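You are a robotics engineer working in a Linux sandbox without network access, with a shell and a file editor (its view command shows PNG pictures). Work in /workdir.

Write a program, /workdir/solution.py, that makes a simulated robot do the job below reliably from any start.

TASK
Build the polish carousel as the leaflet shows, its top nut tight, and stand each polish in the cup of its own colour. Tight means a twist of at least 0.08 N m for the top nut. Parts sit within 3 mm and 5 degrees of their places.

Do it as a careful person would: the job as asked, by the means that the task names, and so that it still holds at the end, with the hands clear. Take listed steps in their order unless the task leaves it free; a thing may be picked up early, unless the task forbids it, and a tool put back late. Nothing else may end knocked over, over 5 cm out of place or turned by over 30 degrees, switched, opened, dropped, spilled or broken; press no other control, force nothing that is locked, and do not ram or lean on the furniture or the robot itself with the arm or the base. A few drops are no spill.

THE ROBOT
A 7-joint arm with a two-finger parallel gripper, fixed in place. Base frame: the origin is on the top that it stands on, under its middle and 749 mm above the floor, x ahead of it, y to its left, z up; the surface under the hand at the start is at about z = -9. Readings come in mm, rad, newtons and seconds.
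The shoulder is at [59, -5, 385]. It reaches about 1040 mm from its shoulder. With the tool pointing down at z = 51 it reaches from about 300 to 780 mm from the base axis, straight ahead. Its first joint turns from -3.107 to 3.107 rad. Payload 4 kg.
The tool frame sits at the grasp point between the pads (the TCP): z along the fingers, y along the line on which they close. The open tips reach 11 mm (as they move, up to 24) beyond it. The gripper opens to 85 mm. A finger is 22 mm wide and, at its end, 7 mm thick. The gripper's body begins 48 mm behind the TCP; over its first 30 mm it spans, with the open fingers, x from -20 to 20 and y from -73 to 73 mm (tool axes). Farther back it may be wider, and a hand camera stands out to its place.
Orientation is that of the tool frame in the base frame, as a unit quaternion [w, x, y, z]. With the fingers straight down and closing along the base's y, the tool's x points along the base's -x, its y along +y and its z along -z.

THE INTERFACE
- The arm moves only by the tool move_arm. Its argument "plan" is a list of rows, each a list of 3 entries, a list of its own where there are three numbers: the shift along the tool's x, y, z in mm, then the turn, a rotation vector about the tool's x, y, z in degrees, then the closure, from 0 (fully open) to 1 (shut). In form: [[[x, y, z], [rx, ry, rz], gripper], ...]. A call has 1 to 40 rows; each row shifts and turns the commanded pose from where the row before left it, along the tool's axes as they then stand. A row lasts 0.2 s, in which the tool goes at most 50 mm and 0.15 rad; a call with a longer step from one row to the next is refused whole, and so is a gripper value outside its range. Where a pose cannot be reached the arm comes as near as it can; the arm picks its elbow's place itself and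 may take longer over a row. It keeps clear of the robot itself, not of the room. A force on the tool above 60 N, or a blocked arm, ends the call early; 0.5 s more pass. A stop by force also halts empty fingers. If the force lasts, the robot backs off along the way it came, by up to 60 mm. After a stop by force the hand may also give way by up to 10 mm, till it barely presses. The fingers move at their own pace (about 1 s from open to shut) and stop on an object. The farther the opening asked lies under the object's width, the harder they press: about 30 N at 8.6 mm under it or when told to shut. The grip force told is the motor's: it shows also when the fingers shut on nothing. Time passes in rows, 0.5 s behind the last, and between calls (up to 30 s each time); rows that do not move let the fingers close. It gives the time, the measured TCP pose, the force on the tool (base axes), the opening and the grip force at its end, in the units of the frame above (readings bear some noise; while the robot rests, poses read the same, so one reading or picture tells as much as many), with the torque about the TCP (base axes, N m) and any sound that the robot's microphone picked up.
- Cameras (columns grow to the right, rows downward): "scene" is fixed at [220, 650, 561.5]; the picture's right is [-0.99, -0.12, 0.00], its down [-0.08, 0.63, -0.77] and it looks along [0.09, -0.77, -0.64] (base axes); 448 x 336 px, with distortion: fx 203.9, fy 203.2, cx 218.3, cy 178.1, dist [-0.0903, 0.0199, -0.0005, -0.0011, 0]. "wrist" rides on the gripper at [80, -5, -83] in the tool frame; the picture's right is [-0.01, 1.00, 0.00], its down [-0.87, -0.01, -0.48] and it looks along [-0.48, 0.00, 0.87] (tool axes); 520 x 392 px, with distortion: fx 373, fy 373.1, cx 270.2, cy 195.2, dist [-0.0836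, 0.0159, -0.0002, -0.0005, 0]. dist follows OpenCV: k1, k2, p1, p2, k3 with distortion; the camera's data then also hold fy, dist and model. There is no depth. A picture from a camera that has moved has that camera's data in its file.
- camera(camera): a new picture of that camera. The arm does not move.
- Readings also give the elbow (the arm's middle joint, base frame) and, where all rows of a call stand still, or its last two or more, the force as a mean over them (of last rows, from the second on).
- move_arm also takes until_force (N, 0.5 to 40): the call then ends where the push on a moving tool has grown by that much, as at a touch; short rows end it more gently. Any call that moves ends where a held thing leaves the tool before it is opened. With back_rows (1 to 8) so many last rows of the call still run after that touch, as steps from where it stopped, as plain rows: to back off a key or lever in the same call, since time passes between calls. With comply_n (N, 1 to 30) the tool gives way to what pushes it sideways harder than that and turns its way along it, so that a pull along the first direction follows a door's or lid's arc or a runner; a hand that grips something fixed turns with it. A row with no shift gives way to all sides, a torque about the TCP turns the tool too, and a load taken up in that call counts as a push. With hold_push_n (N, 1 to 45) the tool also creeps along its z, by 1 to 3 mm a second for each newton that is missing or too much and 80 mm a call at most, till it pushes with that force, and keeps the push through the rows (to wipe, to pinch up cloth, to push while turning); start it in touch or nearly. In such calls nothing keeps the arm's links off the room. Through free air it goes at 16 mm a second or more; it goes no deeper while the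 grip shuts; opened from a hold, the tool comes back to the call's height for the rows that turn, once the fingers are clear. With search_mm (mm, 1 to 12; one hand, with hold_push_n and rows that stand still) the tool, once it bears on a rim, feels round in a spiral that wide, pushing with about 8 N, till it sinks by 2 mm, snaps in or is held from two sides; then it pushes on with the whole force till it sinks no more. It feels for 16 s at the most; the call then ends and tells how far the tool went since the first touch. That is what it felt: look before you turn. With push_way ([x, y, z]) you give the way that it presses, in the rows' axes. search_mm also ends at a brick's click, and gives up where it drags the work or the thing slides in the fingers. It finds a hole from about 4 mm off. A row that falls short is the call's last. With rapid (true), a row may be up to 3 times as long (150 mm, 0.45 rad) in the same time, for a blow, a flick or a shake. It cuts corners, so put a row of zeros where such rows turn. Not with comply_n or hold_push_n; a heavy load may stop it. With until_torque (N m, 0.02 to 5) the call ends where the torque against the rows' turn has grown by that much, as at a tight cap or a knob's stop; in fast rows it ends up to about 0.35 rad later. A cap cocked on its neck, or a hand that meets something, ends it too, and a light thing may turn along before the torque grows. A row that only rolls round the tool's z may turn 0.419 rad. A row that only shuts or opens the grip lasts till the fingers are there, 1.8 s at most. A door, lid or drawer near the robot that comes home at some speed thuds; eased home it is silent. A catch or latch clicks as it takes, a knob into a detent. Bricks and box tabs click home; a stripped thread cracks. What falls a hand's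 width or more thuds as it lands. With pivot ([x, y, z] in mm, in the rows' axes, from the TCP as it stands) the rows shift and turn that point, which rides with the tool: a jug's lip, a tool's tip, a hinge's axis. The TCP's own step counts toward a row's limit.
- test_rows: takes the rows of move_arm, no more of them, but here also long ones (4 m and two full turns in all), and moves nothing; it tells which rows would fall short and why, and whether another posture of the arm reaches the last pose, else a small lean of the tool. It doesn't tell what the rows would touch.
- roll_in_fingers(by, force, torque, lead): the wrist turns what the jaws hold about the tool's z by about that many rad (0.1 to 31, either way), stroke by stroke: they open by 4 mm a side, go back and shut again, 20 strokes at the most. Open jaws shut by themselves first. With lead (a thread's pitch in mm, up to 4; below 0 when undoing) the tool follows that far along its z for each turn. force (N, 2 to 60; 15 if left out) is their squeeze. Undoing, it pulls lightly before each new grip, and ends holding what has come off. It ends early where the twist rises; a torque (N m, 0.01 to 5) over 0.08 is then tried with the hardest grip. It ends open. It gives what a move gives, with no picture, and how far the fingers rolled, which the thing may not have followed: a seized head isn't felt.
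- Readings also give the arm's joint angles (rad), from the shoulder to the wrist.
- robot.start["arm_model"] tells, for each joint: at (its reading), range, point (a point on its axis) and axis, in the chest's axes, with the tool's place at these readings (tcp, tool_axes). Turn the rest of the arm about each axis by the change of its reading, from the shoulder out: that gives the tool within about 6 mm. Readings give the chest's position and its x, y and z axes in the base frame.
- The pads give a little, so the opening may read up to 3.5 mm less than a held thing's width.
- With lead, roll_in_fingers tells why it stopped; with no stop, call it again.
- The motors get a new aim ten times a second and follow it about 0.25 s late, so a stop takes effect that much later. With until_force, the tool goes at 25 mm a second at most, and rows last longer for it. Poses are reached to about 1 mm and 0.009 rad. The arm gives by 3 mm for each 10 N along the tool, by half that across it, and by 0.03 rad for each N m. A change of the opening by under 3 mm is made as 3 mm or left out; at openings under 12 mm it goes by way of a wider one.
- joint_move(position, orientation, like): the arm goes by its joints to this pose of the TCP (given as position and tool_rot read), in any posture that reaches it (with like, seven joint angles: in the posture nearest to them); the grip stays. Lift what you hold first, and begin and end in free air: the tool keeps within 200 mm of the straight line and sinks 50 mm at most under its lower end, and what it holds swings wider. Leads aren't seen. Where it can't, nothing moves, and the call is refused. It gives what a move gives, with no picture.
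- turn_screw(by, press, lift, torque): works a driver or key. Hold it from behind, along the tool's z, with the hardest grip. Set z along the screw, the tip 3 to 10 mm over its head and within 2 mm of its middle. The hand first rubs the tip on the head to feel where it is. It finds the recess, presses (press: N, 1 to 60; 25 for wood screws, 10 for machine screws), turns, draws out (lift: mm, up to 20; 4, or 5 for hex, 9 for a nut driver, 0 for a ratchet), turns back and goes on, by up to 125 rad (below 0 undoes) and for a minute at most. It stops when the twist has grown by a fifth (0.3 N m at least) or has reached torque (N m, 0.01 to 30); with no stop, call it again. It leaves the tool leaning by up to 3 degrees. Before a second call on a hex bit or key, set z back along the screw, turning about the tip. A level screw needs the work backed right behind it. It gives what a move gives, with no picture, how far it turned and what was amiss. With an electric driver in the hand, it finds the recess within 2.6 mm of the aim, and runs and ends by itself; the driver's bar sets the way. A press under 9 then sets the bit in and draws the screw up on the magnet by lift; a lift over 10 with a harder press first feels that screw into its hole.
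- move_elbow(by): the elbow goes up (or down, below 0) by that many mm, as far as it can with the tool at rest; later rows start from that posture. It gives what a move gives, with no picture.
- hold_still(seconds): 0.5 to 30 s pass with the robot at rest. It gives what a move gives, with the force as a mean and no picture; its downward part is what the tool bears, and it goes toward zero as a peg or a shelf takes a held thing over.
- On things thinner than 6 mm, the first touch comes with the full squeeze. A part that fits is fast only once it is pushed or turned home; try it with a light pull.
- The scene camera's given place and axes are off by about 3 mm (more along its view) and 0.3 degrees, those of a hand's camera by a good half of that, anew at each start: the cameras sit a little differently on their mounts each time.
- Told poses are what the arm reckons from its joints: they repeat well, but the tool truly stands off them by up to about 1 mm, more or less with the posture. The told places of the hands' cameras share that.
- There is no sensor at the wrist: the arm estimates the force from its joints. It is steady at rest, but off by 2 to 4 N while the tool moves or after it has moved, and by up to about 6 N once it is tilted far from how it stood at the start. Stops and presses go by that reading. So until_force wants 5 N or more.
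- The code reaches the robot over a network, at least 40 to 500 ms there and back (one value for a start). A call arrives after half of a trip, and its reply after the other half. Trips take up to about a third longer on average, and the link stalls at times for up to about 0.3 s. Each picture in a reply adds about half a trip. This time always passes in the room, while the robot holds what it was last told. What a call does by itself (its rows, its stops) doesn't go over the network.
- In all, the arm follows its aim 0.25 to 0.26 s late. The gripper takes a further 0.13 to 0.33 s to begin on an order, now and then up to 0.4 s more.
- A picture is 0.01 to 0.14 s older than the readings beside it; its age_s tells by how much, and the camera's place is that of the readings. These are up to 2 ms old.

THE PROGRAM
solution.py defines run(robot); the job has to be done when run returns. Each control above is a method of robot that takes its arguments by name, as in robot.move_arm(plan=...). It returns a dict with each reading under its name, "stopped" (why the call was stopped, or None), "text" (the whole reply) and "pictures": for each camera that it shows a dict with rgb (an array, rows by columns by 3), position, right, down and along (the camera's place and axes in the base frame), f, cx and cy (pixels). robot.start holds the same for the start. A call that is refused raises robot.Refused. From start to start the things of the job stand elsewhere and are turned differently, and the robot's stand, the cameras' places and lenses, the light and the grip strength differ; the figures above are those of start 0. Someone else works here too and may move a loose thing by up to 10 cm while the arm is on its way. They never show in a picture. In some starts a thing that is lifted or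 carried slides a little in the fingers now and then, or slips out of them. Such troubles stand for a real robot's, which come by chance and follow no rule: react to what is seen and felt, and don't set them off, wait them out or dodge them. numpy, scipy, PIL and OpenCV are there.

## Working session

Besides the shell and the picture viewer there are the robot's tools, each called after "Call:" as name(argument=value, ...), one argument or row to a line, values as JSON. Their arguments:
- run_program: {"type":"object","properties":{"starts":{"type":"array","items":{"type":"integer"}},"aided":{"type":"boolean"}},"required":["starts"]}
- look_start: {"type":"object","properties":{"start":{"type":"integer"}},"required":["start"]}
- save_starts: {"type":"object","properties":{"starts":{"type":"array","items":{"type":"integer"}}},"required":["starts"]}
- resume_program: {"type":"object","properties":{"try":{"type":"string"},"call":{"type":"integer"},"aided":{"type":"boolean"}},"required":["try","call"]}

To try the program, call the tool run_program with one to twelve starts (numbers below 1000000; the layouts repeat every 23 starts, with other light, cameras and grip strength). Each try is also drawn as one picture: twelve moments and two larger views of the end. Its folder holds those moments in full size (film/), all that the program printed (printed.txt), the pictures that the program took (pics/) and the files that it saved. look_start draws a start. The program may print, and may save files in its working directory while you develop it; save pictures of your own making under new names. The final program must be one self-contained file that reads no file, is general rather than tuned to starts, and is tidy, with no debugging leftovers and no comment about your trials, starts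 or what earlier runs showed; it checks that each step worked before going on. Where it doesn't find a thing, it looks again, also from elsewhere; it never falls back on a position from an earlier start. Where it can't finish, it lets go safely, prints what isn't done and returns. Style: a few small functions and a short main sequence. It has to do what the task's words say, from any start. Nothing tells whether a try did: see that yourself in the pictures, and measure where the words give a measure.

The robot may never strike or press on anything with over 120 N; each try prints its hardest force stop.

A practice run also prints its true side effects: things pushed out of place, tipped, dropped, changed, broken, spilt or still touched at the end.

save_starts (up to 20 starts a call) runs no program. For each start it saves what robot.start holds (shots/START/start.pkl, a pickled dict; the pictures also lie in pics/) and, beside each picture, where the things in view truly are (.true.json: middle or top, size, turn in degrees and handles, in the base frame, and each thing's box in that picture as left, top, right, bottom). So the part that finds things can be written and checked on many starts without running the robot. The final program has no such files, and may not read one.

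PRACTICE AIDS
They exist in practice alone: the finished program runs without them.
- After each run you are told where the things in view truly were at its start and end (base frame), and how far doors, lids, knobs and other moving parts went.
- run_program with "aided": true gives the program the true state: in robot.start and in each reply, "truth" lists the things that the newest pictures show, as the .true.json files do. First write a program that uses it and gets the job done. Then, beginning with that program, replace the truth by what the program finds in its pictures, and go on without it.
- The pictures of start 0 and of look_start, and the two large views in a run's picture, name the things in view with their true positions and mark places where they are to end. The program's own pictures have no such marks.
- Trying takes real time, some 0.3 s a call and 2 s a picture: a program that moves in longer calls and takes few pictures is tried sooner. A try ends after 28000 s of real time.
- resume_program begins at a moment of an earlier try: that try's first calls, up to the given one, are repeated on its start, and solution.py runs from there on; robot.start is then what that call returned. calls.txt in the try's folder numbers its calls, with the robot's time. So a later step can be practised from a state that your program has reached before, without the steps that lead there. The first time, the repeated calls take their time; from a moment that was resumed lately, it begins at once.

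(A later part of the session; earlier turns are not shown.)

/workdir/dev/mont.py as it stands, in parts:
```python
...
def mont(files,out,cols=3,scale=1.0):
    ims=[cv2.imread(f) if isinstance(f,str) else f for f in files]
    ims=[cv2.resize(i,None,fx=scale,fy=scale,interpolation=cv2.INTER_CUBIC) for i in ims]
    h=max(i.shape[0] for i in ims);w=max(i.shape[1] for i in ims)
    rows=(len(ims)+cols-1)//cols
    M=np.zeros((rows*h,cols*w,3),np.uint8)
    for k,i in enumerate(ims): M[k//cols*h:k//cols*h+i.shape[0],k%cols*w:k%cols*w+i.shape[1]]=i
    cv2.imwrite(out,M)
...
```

View /workdir/tmp/a.png

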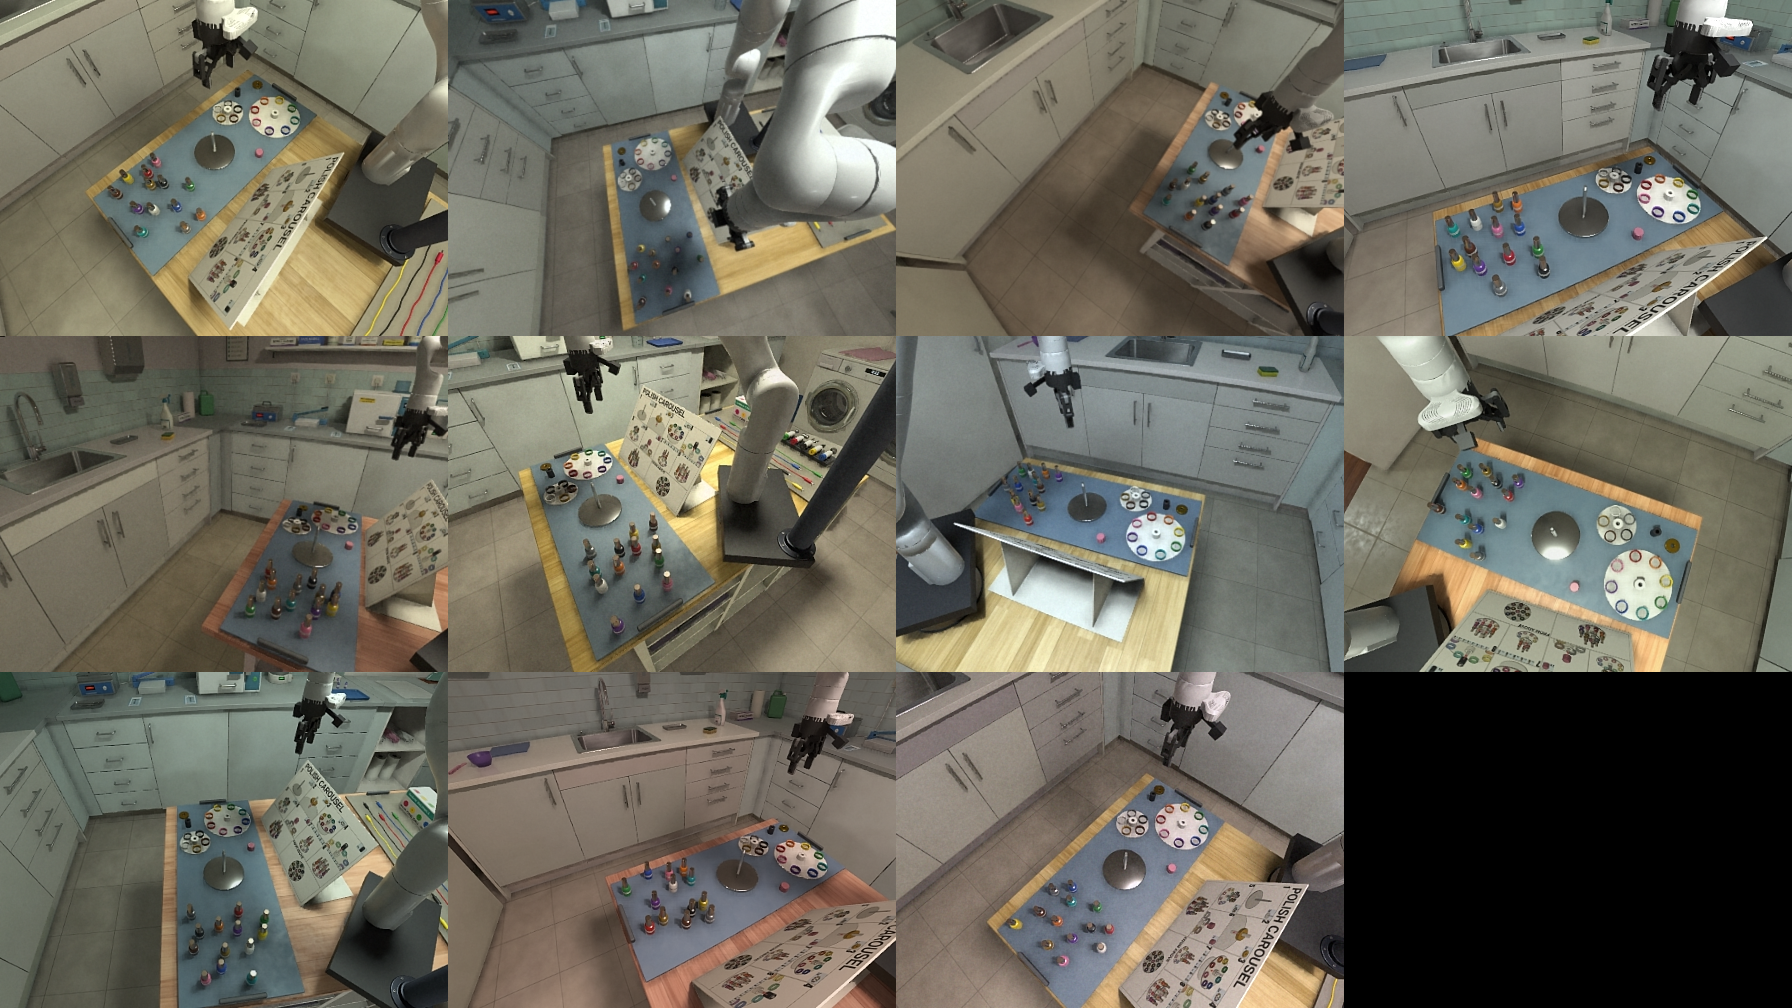

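View /workdir/tmp/b.png

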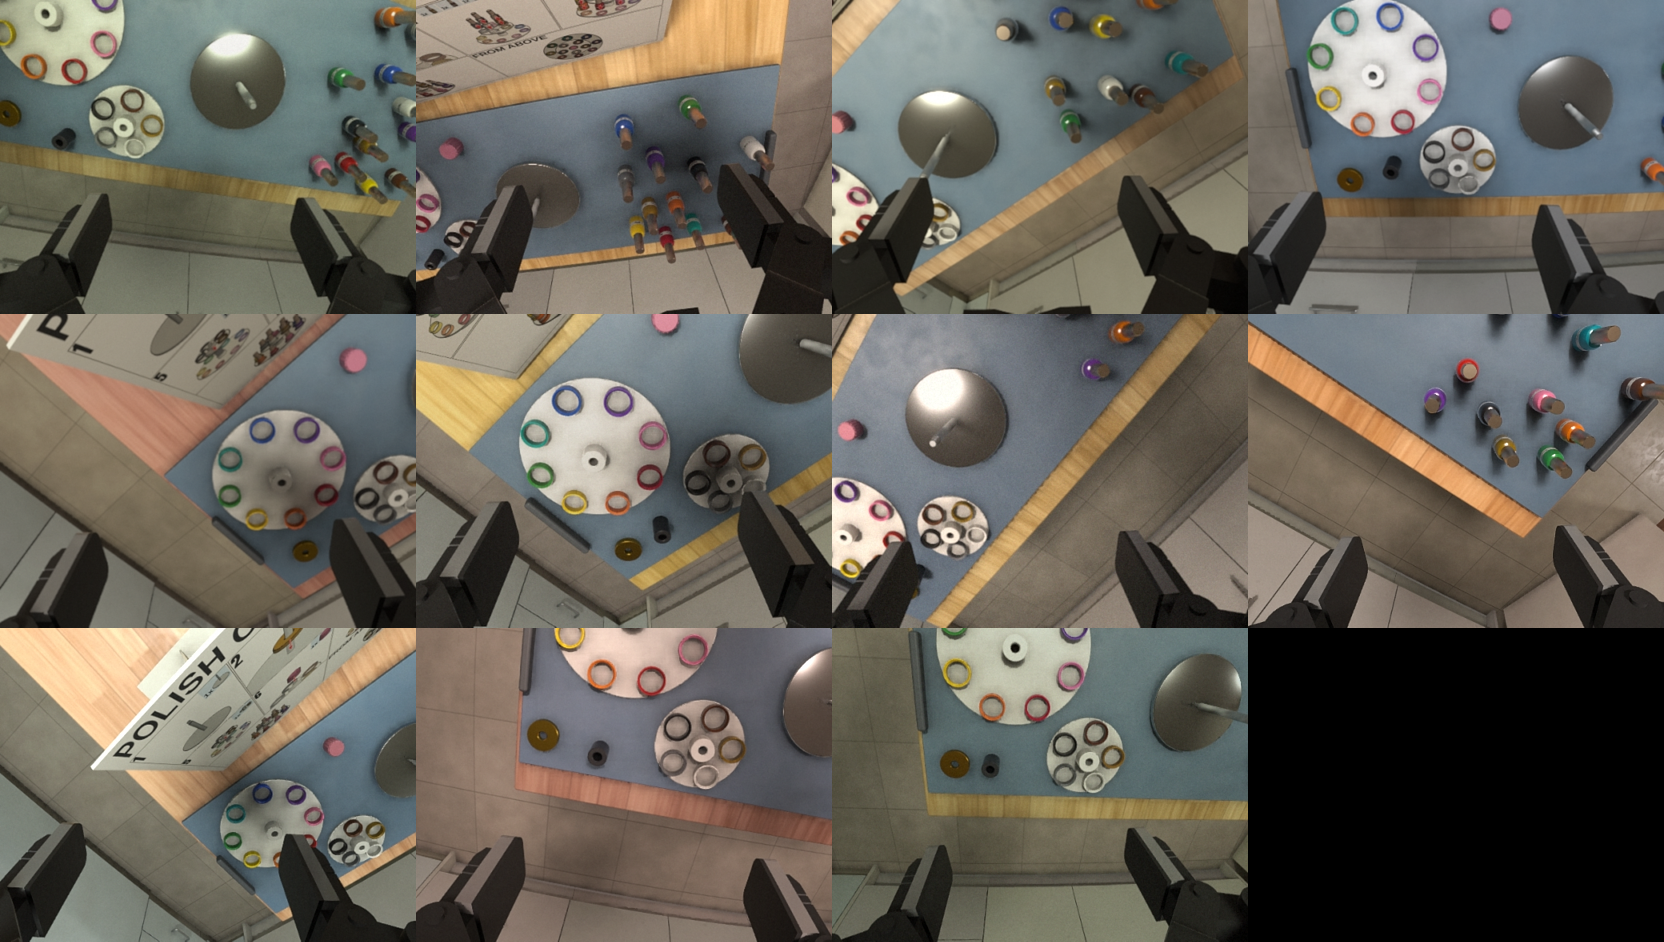

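```bash
cd /workdir; cat > dev/geo.py <<'E'
import numpy as np, cv2, json, pickle
def load(path):
    c=json.load(open(path.replace('.png','.json')))
    c={k:(np.array(v,float) if isinstance(v,list) else v) for k,v in c.items()}
    c['rgb']=cv2.imread(path)[:,:,::-1].copy(); return c
def project(c,P):
    d=np.asarray(P,float)-c['position']
    z=d@c['along']; x=d@c['right']/z; y=d@c['down']/z
    k1,k2,p1,p2,k3=c['dist']; r=x*x+y*y; s=1+r*(k1+r*(k2+r*k3))
    u=x*s+2*p1*x*y+p2*(r+2*x*x); v=y*s+p1*(r+2*y*y)+2*p2*x*y
    o=np.stack([c['cx']+c['f']*u,c['cy']+c['fy']*v],-1)
    o[(z<1)|(r>3.5)]=-1e4
    return o
def ray(c,uv):
    K=np.array([[c['f'],0,c['cx']],[0,c['fy'],c['cy']],[0,0,1]])
    n=cv2.undistortPoints(np.array(uv,float).reshape(-1,1,2),K,np.array(c['dist'])).reshape(-1,2)
    return n[:,:1]*c['right']+n[:,1:]*c['down']+c['along']
def onplane(c,uv,z):
    d=ray(c,uv); return c['position']+d*((z-c['position'][2])/d[:,2:])
def ortho(c,x0,x1,y0,y1,z,res):
    X,Y=np.meshgrid(np.arange(x0,x1,res),np.arange(y1,y0,-res))
    uv=project(c,np.stack([X,Y,X*0+z],-1)).astype(np.float32)
    return cv2.remap(c['rgb'],uv[...,0],uv[...,1],cv2.INTER_CUBIC)
def tri(cs,uvs):
    A=np.zeros((3,3));b=np.zeros(3)
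    for c,uv in zip(cs,uvs):
        d=ray(c,uv)[0];d/=np.linalg.norm(d);M=np.eye(3)-np.outer(d,d);A+=M;b+=M@c['position']
    return np.linalg.solve(A,b)
E
cat > tmp/o.py <<'E'
import sys;sys.path.insert(0,'dev')
from geo import *; from mont import mont
ims=[]
for s in range(23):
    c=load(f'shots/{s}/pics/000_scene.png')
    o=ortho(c,-200,1000,-900,800,7,4)[:,:,::-1].copy()
    cv2.circle(o,(50,200),4,(0,0,255),-1)
    d=pickle.load(open(f'shots/{s}/start.pkl','rb'));p=d['position']
    cv2.circle(o,(int((p[0]+200)/4),int((800-p[1])/4)),4,(0,255,0),-1)
    p=c['position'];cv2.circle(o,(int((p[0]+200)/4),int((800-p[1])/4)),4,(255,0,255),-1)
    cv2.putText(o,str(s),(5,20),0,.7,(0,255,255),2)
    ims.append(o)
mont(ims,'tmp/a.png',6,1)
E
python3 tmp/o.py
```

```text
(no output)
```

View /workdir/tmp/a.png

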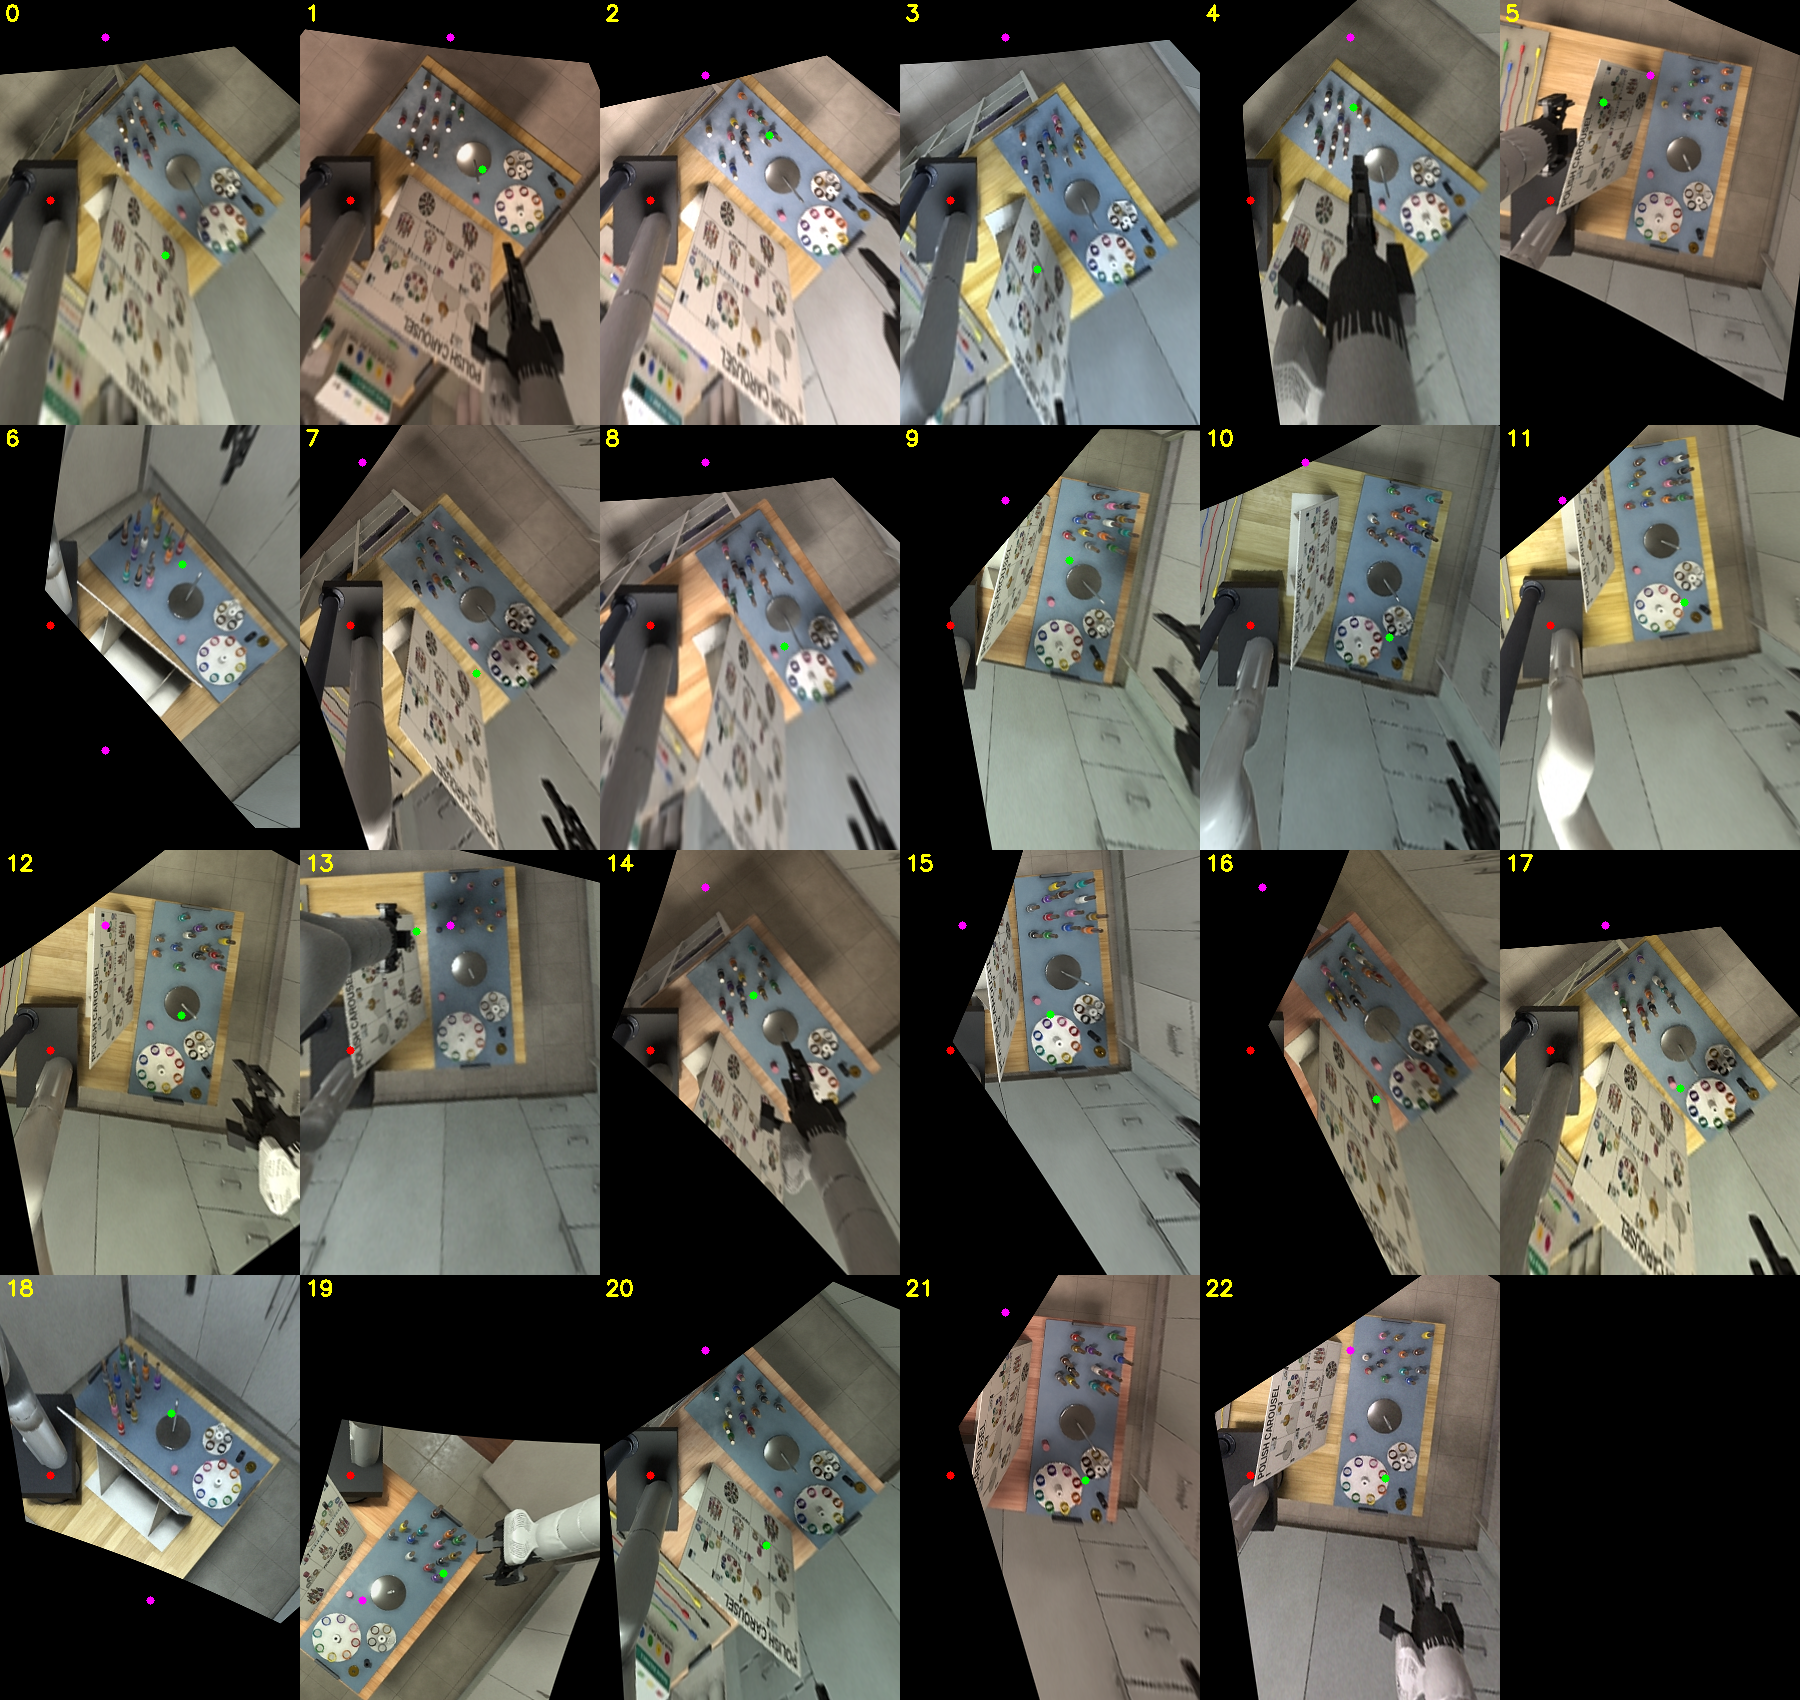

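```bash
cd /workdir; cat > dev/lib0.py <<'E'
import numpy as np, cv2
from scipy.spatial.transform import Rotation as Rot
def down(yaw,pitch=0):
    c,s=np.cos(yaw),np.sin(yaw)
    return np.array([[c,s,0],[s,-c,0],[0,0,-1.]]).T@Rot.from_euler('y',pitch).as_matrix()
class Arm:
    def __init__(s,robot):
        s.r=robot; s.g=0; s.take(robot.start)
    def take(s,o):
        s.o=o; s.p=np.array(o['position']); q=o['tool_rot']; s.R=Rot.from_quat([*q[1:],q[0]]).as_matrix(); return o
    def rows(s,p,R,step=45):
        p=np.array(p,float); rv=Rot.from_matrix(s.R.T@R).as_rotvec()
        n=int(max(1,np.ceil(np.linalg.norm(p-s.p)/step),np.ceil(np.linalg.norm(rv)/.14)))
        out=[]
        for i in range(n):
            Ri=s.R@Rot.from_rotvec(rv*i/n).as_matrix()
            out.append([(Ri.T@(p-s.p)/n).tolist(),np.degrees(rv/n).tolist(),s.g])
        return out
    def go(s,p,R=None,step=45,**k):
        R=s.R if R is None else R
        o=s.take(s.r.move_arm(plan=s.rows(p,R,step),**k))
        print('go',np.round(p,1),'->',o['position'],np.round(np.degrees(Rot.from_matrix(s.R.T@R).as_rotvec()),2),o['joint angles'],o['wrist_force'],o['stopped'],o['clock'],list(o.get('pictures',{})))
        return o
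E
cat dev/lib0.py > solution.py; cat >> solution.py <<'E'
def run(robot):
    a=Arm(robot); D=np.radians
    print(robot.start.get('truth'))
    a.go(a.p+[0,0,60]); print(a.o['text'])
    a.go([540,100,340],down(D(90)))
    a.go([540,230,340],down(D(0)))
    print([ (t['name'],t['centre'],t['size']) for t in a.o.get('truth',[])])
    robot.camera(camera='wrist')
    a.go([540,300,280],down(D(-5),D(-35))); robot.camera(camera='wrist')
    for y in (190,310,430):
        a.go([420,y,250],down(D(-5),D(-35))); robot.camera(camera='wrist')
        a.go([440,y,170],down(D(-5),D(-25))); robot.camera(camera='wrist')
    a.go([540,230,250],down(0))
    for p in ([540,230,200],[520,100,150],[450,-15,150],[590,-80,100],[570,70,100],[420,150,100],[520,450,200]):
        a.go(p); o=robot.camera(camera='wrist')
        print([ (t['name'],t['centre'],t['size']) for t in o.get('truth',[]) if 'polish' not in t['name']])
    robot.camera(camera='scene')
E
```

```text
(no output)
```

Call:
run_program(
  starts=[22],
  aided=true,
)

```text
start 22: the program ran to its end; ended at 49 s after 34 calls; force stops 0; side effects: none; picture: runs/004_start22/film.png
truly, at the start (base frame, mm): bronze bearing middle [592.0, -113.0, 8.0], turned 32.0 degrees; spacer sleeve middle [594.0, -61.0, 20.0], turned -55.0 degrees; red display polish middle [460.0, 424.0, 39.0], turned 174.0 degrees; orange display polish middle [595.0, 489.0, 39.0], turned -153.0 degrees; yellow display polish middle [689.0, 563.0, 39.0], turned 128.0 degrees; green display polish middle [524.0, 392.0, 39.0], turned -4.0 degrees; teal display polish middle [597.0, 422.0, 39.0], turned 37.0 degrees; blue display polish middle [622.0, 384.0, 39.0], turned 30.0 degrees; purple display polish middle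 [530.0, 501.0, 39.0], turned 12.0 degrees; pink display polish middle [515.0, 561.0, 39.0], turned 69.0 degrees; large tier middle [446.0, -15.0, 16.0], turned 108.0 degrees; white display polish middle [450.0, 476.0, 39.0], turned 25.0 degrees; grey display polish middle [660.0, 424.0, 39.0], turned 88.0 degrees; black display polish middle [504.0, 450.0, 39.0], turned -140.0 degrees; brown display polish middle [652.0, 497.0, 39.0], turned -146.0 degrees; gold display polish middle [575.0, 553.0, 39.0], turned 145.0 degrees
truly, at the end (base frame, mm): red display polish middle [460.0, 424.0, 39.0], turned 174.0 degrees; orange display polish middle [595.0, 489.0, 39.0], turned -153.0 degrees; yellow display polish middle [689.0, 563.0, 39.0], turned 128.0 degrees; green display polish middle [524.0, 392.0, 39.0], turned -4.0 degrees; teal display polish middle [597.0, 422.0, 39.0], turned 37.0 degrees; blue display polish middle [622.0, 384.0, 39.0], turned 30.0 degrees; purple display polish middle [530.0, 501.0, 39.0], turned 12.0 degrees; pink display polish middle [515.0, 561.0, 39.0], turned 69.0 degrees; large tier middle [446.0, -15.0, 16.0], turned 108.0 degrees; white display polish middle [450.0, 476.0, 39.0], turned 25.0 degrees; black display polish middle [504.0, 450.0, 39.0], turned -140.0 degrees; brown display polish middle [652.0, 497.0, 39.0], turned -146.0 degrees; gold display polish middle [575.0, 553.0, 39.0], turned 145.0 degrees; top nut middle [400.0, 157.0, 14.0], turned 83.0 degrees; carousel foot middle [526.0, 242.0, 65.0], turned 83.0 degrees; carousel board middle [526.0, 242.0, 6.0], turned 83.0 degrees
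[-0.54  0.12 -0.05] [0.546, 1.122, -0.374, 0.895, 0.005, 1.445, -0.855] [-1.4, 1.9, -0.2] None 25.6 []
go [540 230 250] -> [539.6, 229.8, 251.2] [ 0.   -0.23 -0.11] [0.264, 0.688, -0.318, 1.422, 0.23, 1.065, -0.625] [-1.6, 1.1, 0.9] None 28.4 []
go [540 230 200] -> [540.4, 230.8, 199.8] [0.23 0.11 0.  ] [0.279, 0.757, -0.291, 1.475, 0.25, 0.946, -0.644] [-0.4, 1.8, 2.0] None 29.8 []
[('bronze bearing', [592.0, -113.0, 8.0], [42.0, 42.0, 9.0]), ('spacer sleeve', [594.0, -61.0, 20.0], [24.0, 24.0, 34.0]), ('large tier', [446.0, -15.0, 16.0], [192.0, 192.0, 26.0])]
go [520 100 150] -> [520.2, 99.6, 150.2] [0. 0. 0.] [0.024, 0.735, -0.29, 1.749, 0.307, 0.702, -0.482] [-0.6, 2.0, 0.6] None 32.9 []
[('bronze bearing', [592.0, -113.0, 8.0], [42.0, 42.0, 9.0]), ('spacer sleeve', [594.0, -61.0, 20.0], [24.0, 24.0, 34.0]), ('large tier', [446.0, -15.0, 16.0], [192.0, 192.0, 26.0])]
go [450 -15 150] -> [450.2, -14.2, 150.6] [-0.23 -0.23 -0.  ] [-0.25, 0.618, -0.293, 2.028, 0.335, 0.536, -0.283] [-1.7, 1.4, 1.6] None 35.1 []
[('bronze bearing', [592.0, -113.0, 8.0], [42.0, 42.0, 9.0]), ('spacer sleeve', [594.0, -61.0, 20.0], [24.0, 24.0, 34.0]), ('large tier', [446.0, -15.0, 16.0], [192.0, 192.0, 26.0])]
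go [590 -80 100] -> [590.1, -80.6, 99.3] [0.23 0.23 0.  ] [-0.323, 0.93, -0.298, 1.52, 0.36, 0.744, -0.129] [-0.5, 0.9, -0.4] None 38.3 []
[('bronze bearing', [592.0, -113.0, 8.0], [42.0, 42.0, 9.0]), ('spacer sleeve', [594.0, -61.0, 20.0], [24.0, 24.0, 34.0]), ('large tier', [446.0, -15.0, 16.0], [192.0, 192.0, 26.0])]
go [570  70 100] -> [568.8, 68.5, 98.9] [0. 0. 0.] [-0.019, 0.89, -0.253, 1.609, 0.318, 0.682, -0.394] [0.0, 1.5, 1.5] None 41.3 []
[('bronze bearing', [592.0, -113.0, 8.0], [42.0, 42.0, 9.0]), ('spacer sleeve', [594.0, -61.0, 20.0], [24.0, 24.0, 34.0]), ('large tier', [446.0, -15.0, 16.0], [192.0, 192.0, 26.0])]
go [420 150 100] -> [421.0, 150.4, 100.0] [-0.11  0.   -0.  ] [0.265, 0.73, -0.18, 2.047, 0.325, 0.391, -0.703] [-0.8, 1.7, -0.8] None 44.5 []
[('bronze bearing', [592.0, -113.0, 8.0], [42.0, 42.0, 9.0]), ('spacer sleeve', [594.0, -61.0, 20.0], [24.0, 24.0, 34.0]), ('large tier', [446.0, -15.0, 16.0], [192.0, 192.0, 26.0])]
go [520 450 200] -> [518.5, 449.6, 199.7] [0.23 0.11 0.  ] [0.691, 0.993, -0.218, 0.944, 0.197, 1.227, -0.881] [-0.2, 1.2, -0.4] None 47.5 []
[('bronze bearing', [592.0, -113.0, 8.0], [42.0, 42.0, 9.0]), ('spacer sleeve', [594.0, -61.0, 20.0], [24.0, 24.0, 34.0]), ('large tier', [446.0, -15.0, 16.0], [192.0, 192.0, 26.0])]
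```

```bash
cd /workdir; ls runs/004_start22 runs/004_start22/pics | grep -v json | tr '\n' ' '; cut -c1-400 runs/004_start22/printed.txt | head -32; head -5 runs/004_start22/calls.txt | cut -c1-300
```

```text
runs/004_start22: calls.txt film film.png pics printed.txt solution.py  runs/004_start22/pics: 000_scene.png 000_wrist.png 005_wrist.png 007_wrist.png 010_wrist.png 012_wrist.png 014_wrist.png 017_wrist.png 019_wrist.png 021_wrist.png 025_wrist.png 027_wrist.png 030_wrist.png 032_wrist.png 035_wrist.png 037_wrist.png 040_wrist.png 041_scene.png [{'name': 'bronze bearing', 'centre': [592.0, -113.0, 8.0], 'size': [42.0, 42.0, 9.0], 'yaw': 32.0, 'tilt': 0, 'foot_top_z': [3.0, 12.0]}, {'name': 'spacer sleeve', 'centre': [594.0, -61.0, 20.0], 'size': [24.0, 24.0, 34.0], 'yaw': -55.0, 'tilt': 0, 'foot_top_z': [3.0, 37.0]}, {'name': 'red display polish', 'centre': [460.0, 424.0, 39.0], 'size': [26.0, 26.0, 71.0], 'yaw': 174.0, 'tilt': 0, 'foot_
go [543.7 -14.2 346.2] -> [543.2, -14.2, 346.7] [ 0.    0.11 -0.  ] [-0.59, 0.656, -0.995, 1.433, 0.555, 1.347, 2.712] [-0.1, 1.6, -0.8] None 1.3 []
clock: 1.3
position: [543.2, -14.2, 346.7]
tool_rot: [0.002, 0.0, 1.0, -0.001]
wrist_force: [-0.1, 1.6, -0.8]
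moment: [-0.22, -0.11, 0.07]
opening: 85.1
gripper_force: 0.0
joint angles: [-0.59, 0.656, -0.995, 1.433, 0.555, 1.347, 2.712]
elbow: [265.0, -147.1, 722.0]
joints allow a turn about the tool's z of: [6.283, -0.698]
chest position: [-0.1, 0.1, 384.8]
chest axes: [[1.0, 0.0, 0.0], [0.0, 1.0, 0.0], [0.0, 0.0, 1.0]]
go [540 100 340] -> [540.7, 99.3, 340.5] [-0.16  0.    0.  ] [-0.148, 0.552, -0.576, 1.421, 0.304, 1.258, 1.117] [0.7, 1.2, 0.7] None 4.6 []
go [540 230 340] -> [539.3, 230.3, 339.4] [ 0.    0.23 -0.23] [0.342, 0.592, -0.185, 1.267, 0.105, 1.295, -0.527] [-0.5, 2.7, 0.5] None 8.0 []
[('bronze bearing', [592.0, -113.0, 8.0], [42.0, 42.0, 9.0]), ('spacer sleeve', [594.0, -61.0, 20.0], [24.0, 24.0, 34.0]), ('red display polish', [460.0, 424.0, 39.0], [26.0, 26.0, 71.0]), ('orange display polish', [595.0, 489.0, 39.0], [26.0, 26.0, 71.0]), ('yellow display polish', [689.0, 563.0, 39.0], [26.0, 26.0, 71.0]), ('green display polish', [524.0, 392.0, 39.0], [26.0, 26.0, 71.0]), ('tea
go [540 300 280] -> [539.4, 298.9, 281.8] [-1.17 -2.03  0.35] [0.314, 1.222, -0.581, 0.386, 0.164, 2.039, -0.705] [-1.1, 5.0, 0.3] None 11.7 []
go [420 190 250] -> [421.2, 188.7, 254.9] [ 1.23  1.82 -0.22] [0.101, 0.871, -0.415, 1.297, 0.01, 1.593, -0.559] [0.8, 3.0, 1.6] None 14.8 []
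go [440 190 170] -> [440.9, 190.9, 169.8] [0.07 0.2  0.05] [0.115, 0.887, -0.394, 1.473, 0.098, 1.216, -0.571] [-0.4, 3.7, 1.2] None 16.8 []
go [420 310 250] -> [418.4, 309.4, 250.6] [ 0.24 -0.31  0.  ] [0.307, 0.948, -0.436, 1.126, -0.044, 1.585, -0.735] [-1.2, 3.8, -0.4] None 19.2 []
go [440 310 170] -> [440.3, 310.8, 168.6] [-0.2   0.21 -0.12] [0.326, 0.981, -0.405, 1.258, 0.052, 1.288, -0.731] [0.2, 2.9, 0.7] None 21.2 []
go [420 430 250] -> [419.0, 429.6, 250.3] [ 0.32 -0.06  0.21] [0.532, 1.127, -0.435, 0.714, -0.073, 1.747, -0.892] [-1.6, 1.7, 0.9] None 23.6 []
go [440 430 170] -> [441.0, 430.4, 170.3] [-0.54  0.12 -0.05] [0.546, 1.122, -0.374, 0.895, 0.005, 1.445, -0.855] [-1.4, 1.9, -0.2] None 25.6 []
go [540 230 250] -> [539.6, 229.8, 251.2] [ 0.   -0.23 -0.11] [0.264, 0.688, -0.318, 1.422, 0.23, 1.065, -0.625] [-1.6, 1.1, 0.9] None 28.4 []
go [540 230 200] -> [540.4, 230.8, 199.8] [0.23 0.11 0.  ] [0.279, 0.757, -0.291, 1.475, 0.25, 0.946, -0.644] [-0.4, 1.8, 2.0] None 29.8 []
[('bronze bearing', [592.0, -113.0, 8.0], [42.0, 42.0, 9.0]), ('spacer sleeve', [594.0, -61.0, 20.0], [24.0, 24.0, 34.0]), ('large tier', [446.0, -15.0, 16.0], [192.0, 192.0, 26.0])]
go [520 100 150] -> [520.2, 99.6, 150.2] [0. 0. 0.] [0.024, 0.735, -0.29, 1.749, 0.307, 0.702, -0.482] [-0.6, 2.0, 0.6] None 32.9 []
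[('bronze bearing', [592.0, -113.0, 8.0], [42.0, 42.0, 9.0]), ('spacer sleeve', [594.0, -61.0, 20.0], [24.0, 24.0, 34.0]), ('large tier', [446.0, -15.0, 16.0], [192.0, 192.0, 26.0])]
go [450 -15 150] -> [450.2, -14.2, 150.6] [-0.23 -0.23 -0.  ] [-0.25, 0.618, -0.293, 2.028, 0.335, 0.536, -0.283] [-1.7, 1.4, 1.6] None 35.1 []
[('bronze bearing', [592.0, -113.0, 8.0], [42.0, 42.0, 9.0]), ('spacer sleeve', [594.0, -61.0, 20.0], [24.0, 24.0, 34.0]), ('large tier', [446.0, -15.0, 16.0], [192.0, 192.0, 26.0])]
go [590 -80 100] -> [590.1, -80.6, 99.3] [0.23 0.23 0.  ] [-0.323, 0.93, -0.298, 1.52, 0.36, 0.744, -0.129] [-0.5, 0.9, -0.4] None 38.3 []
1 1.3 s move_arm
2 4.6 s move_arm
3 8.0 s move_arm
4 8.5 s camera
5 11.7 s move_arm
```

View /workdir/runs/004_start22/film.png

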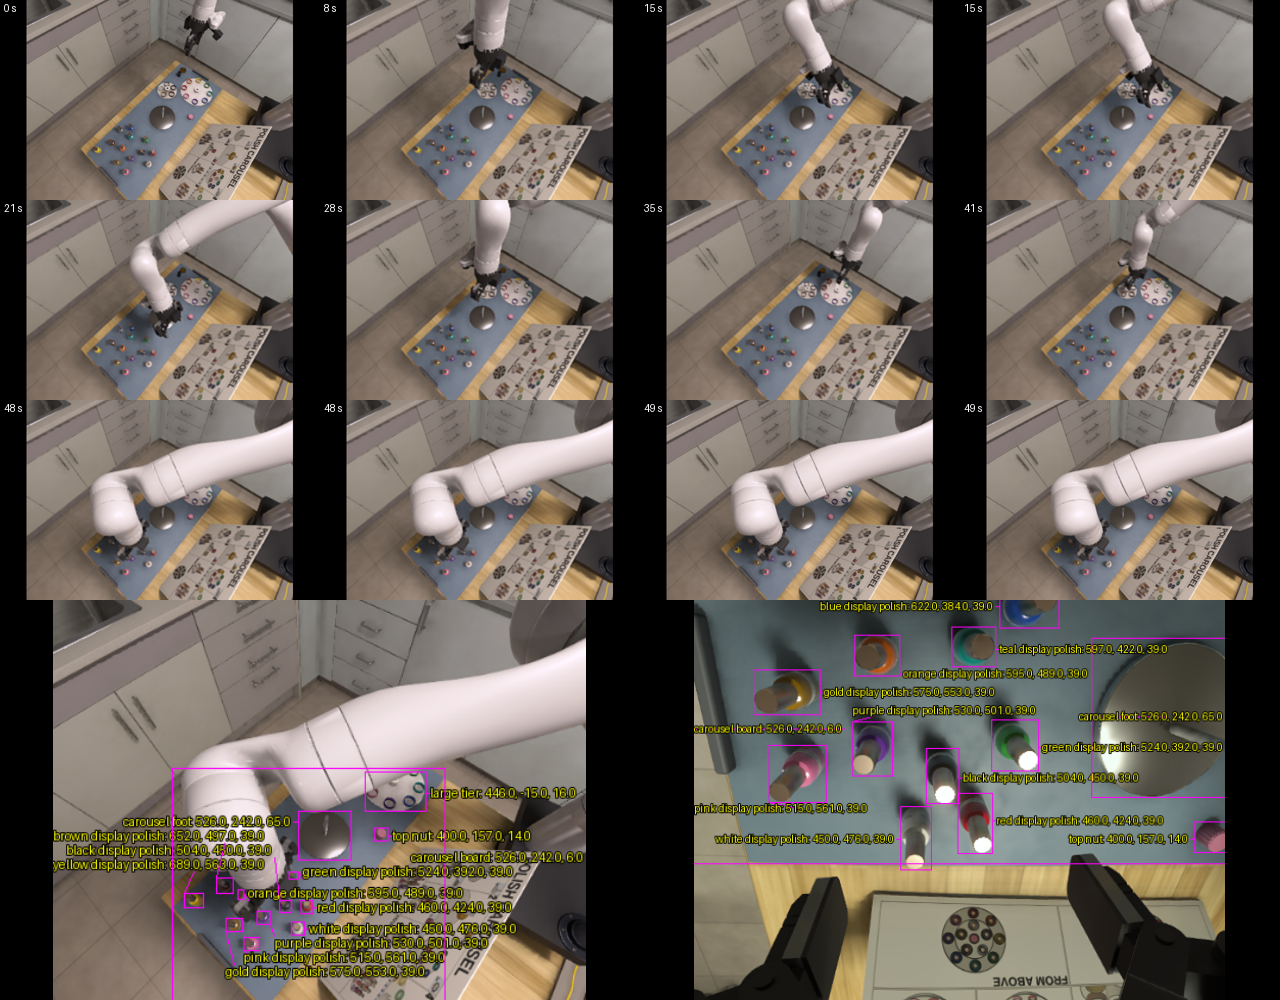

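```bash
cd /workdir; cat > tmp/o.py <<'E'
import sys;sys.path.insert(0,'dev')
from geo import *; from mont import mont
R='runs/004_start22/pics/'
mont([cv2.imread(R+f'{k:03d}_wrist.png')[::-1,::-1] for k in (10,14,19,12,17,21)],'tmp/a.png',3,1.25)
mont([cv2.imread(R+f'{k:03d}_wrist.png') for k in (5,25,27,30,32,35,37,40,7)],'tmp/b.png',3,1.2)
E
python3 tmp/o.py
```

```text
(no output)
```

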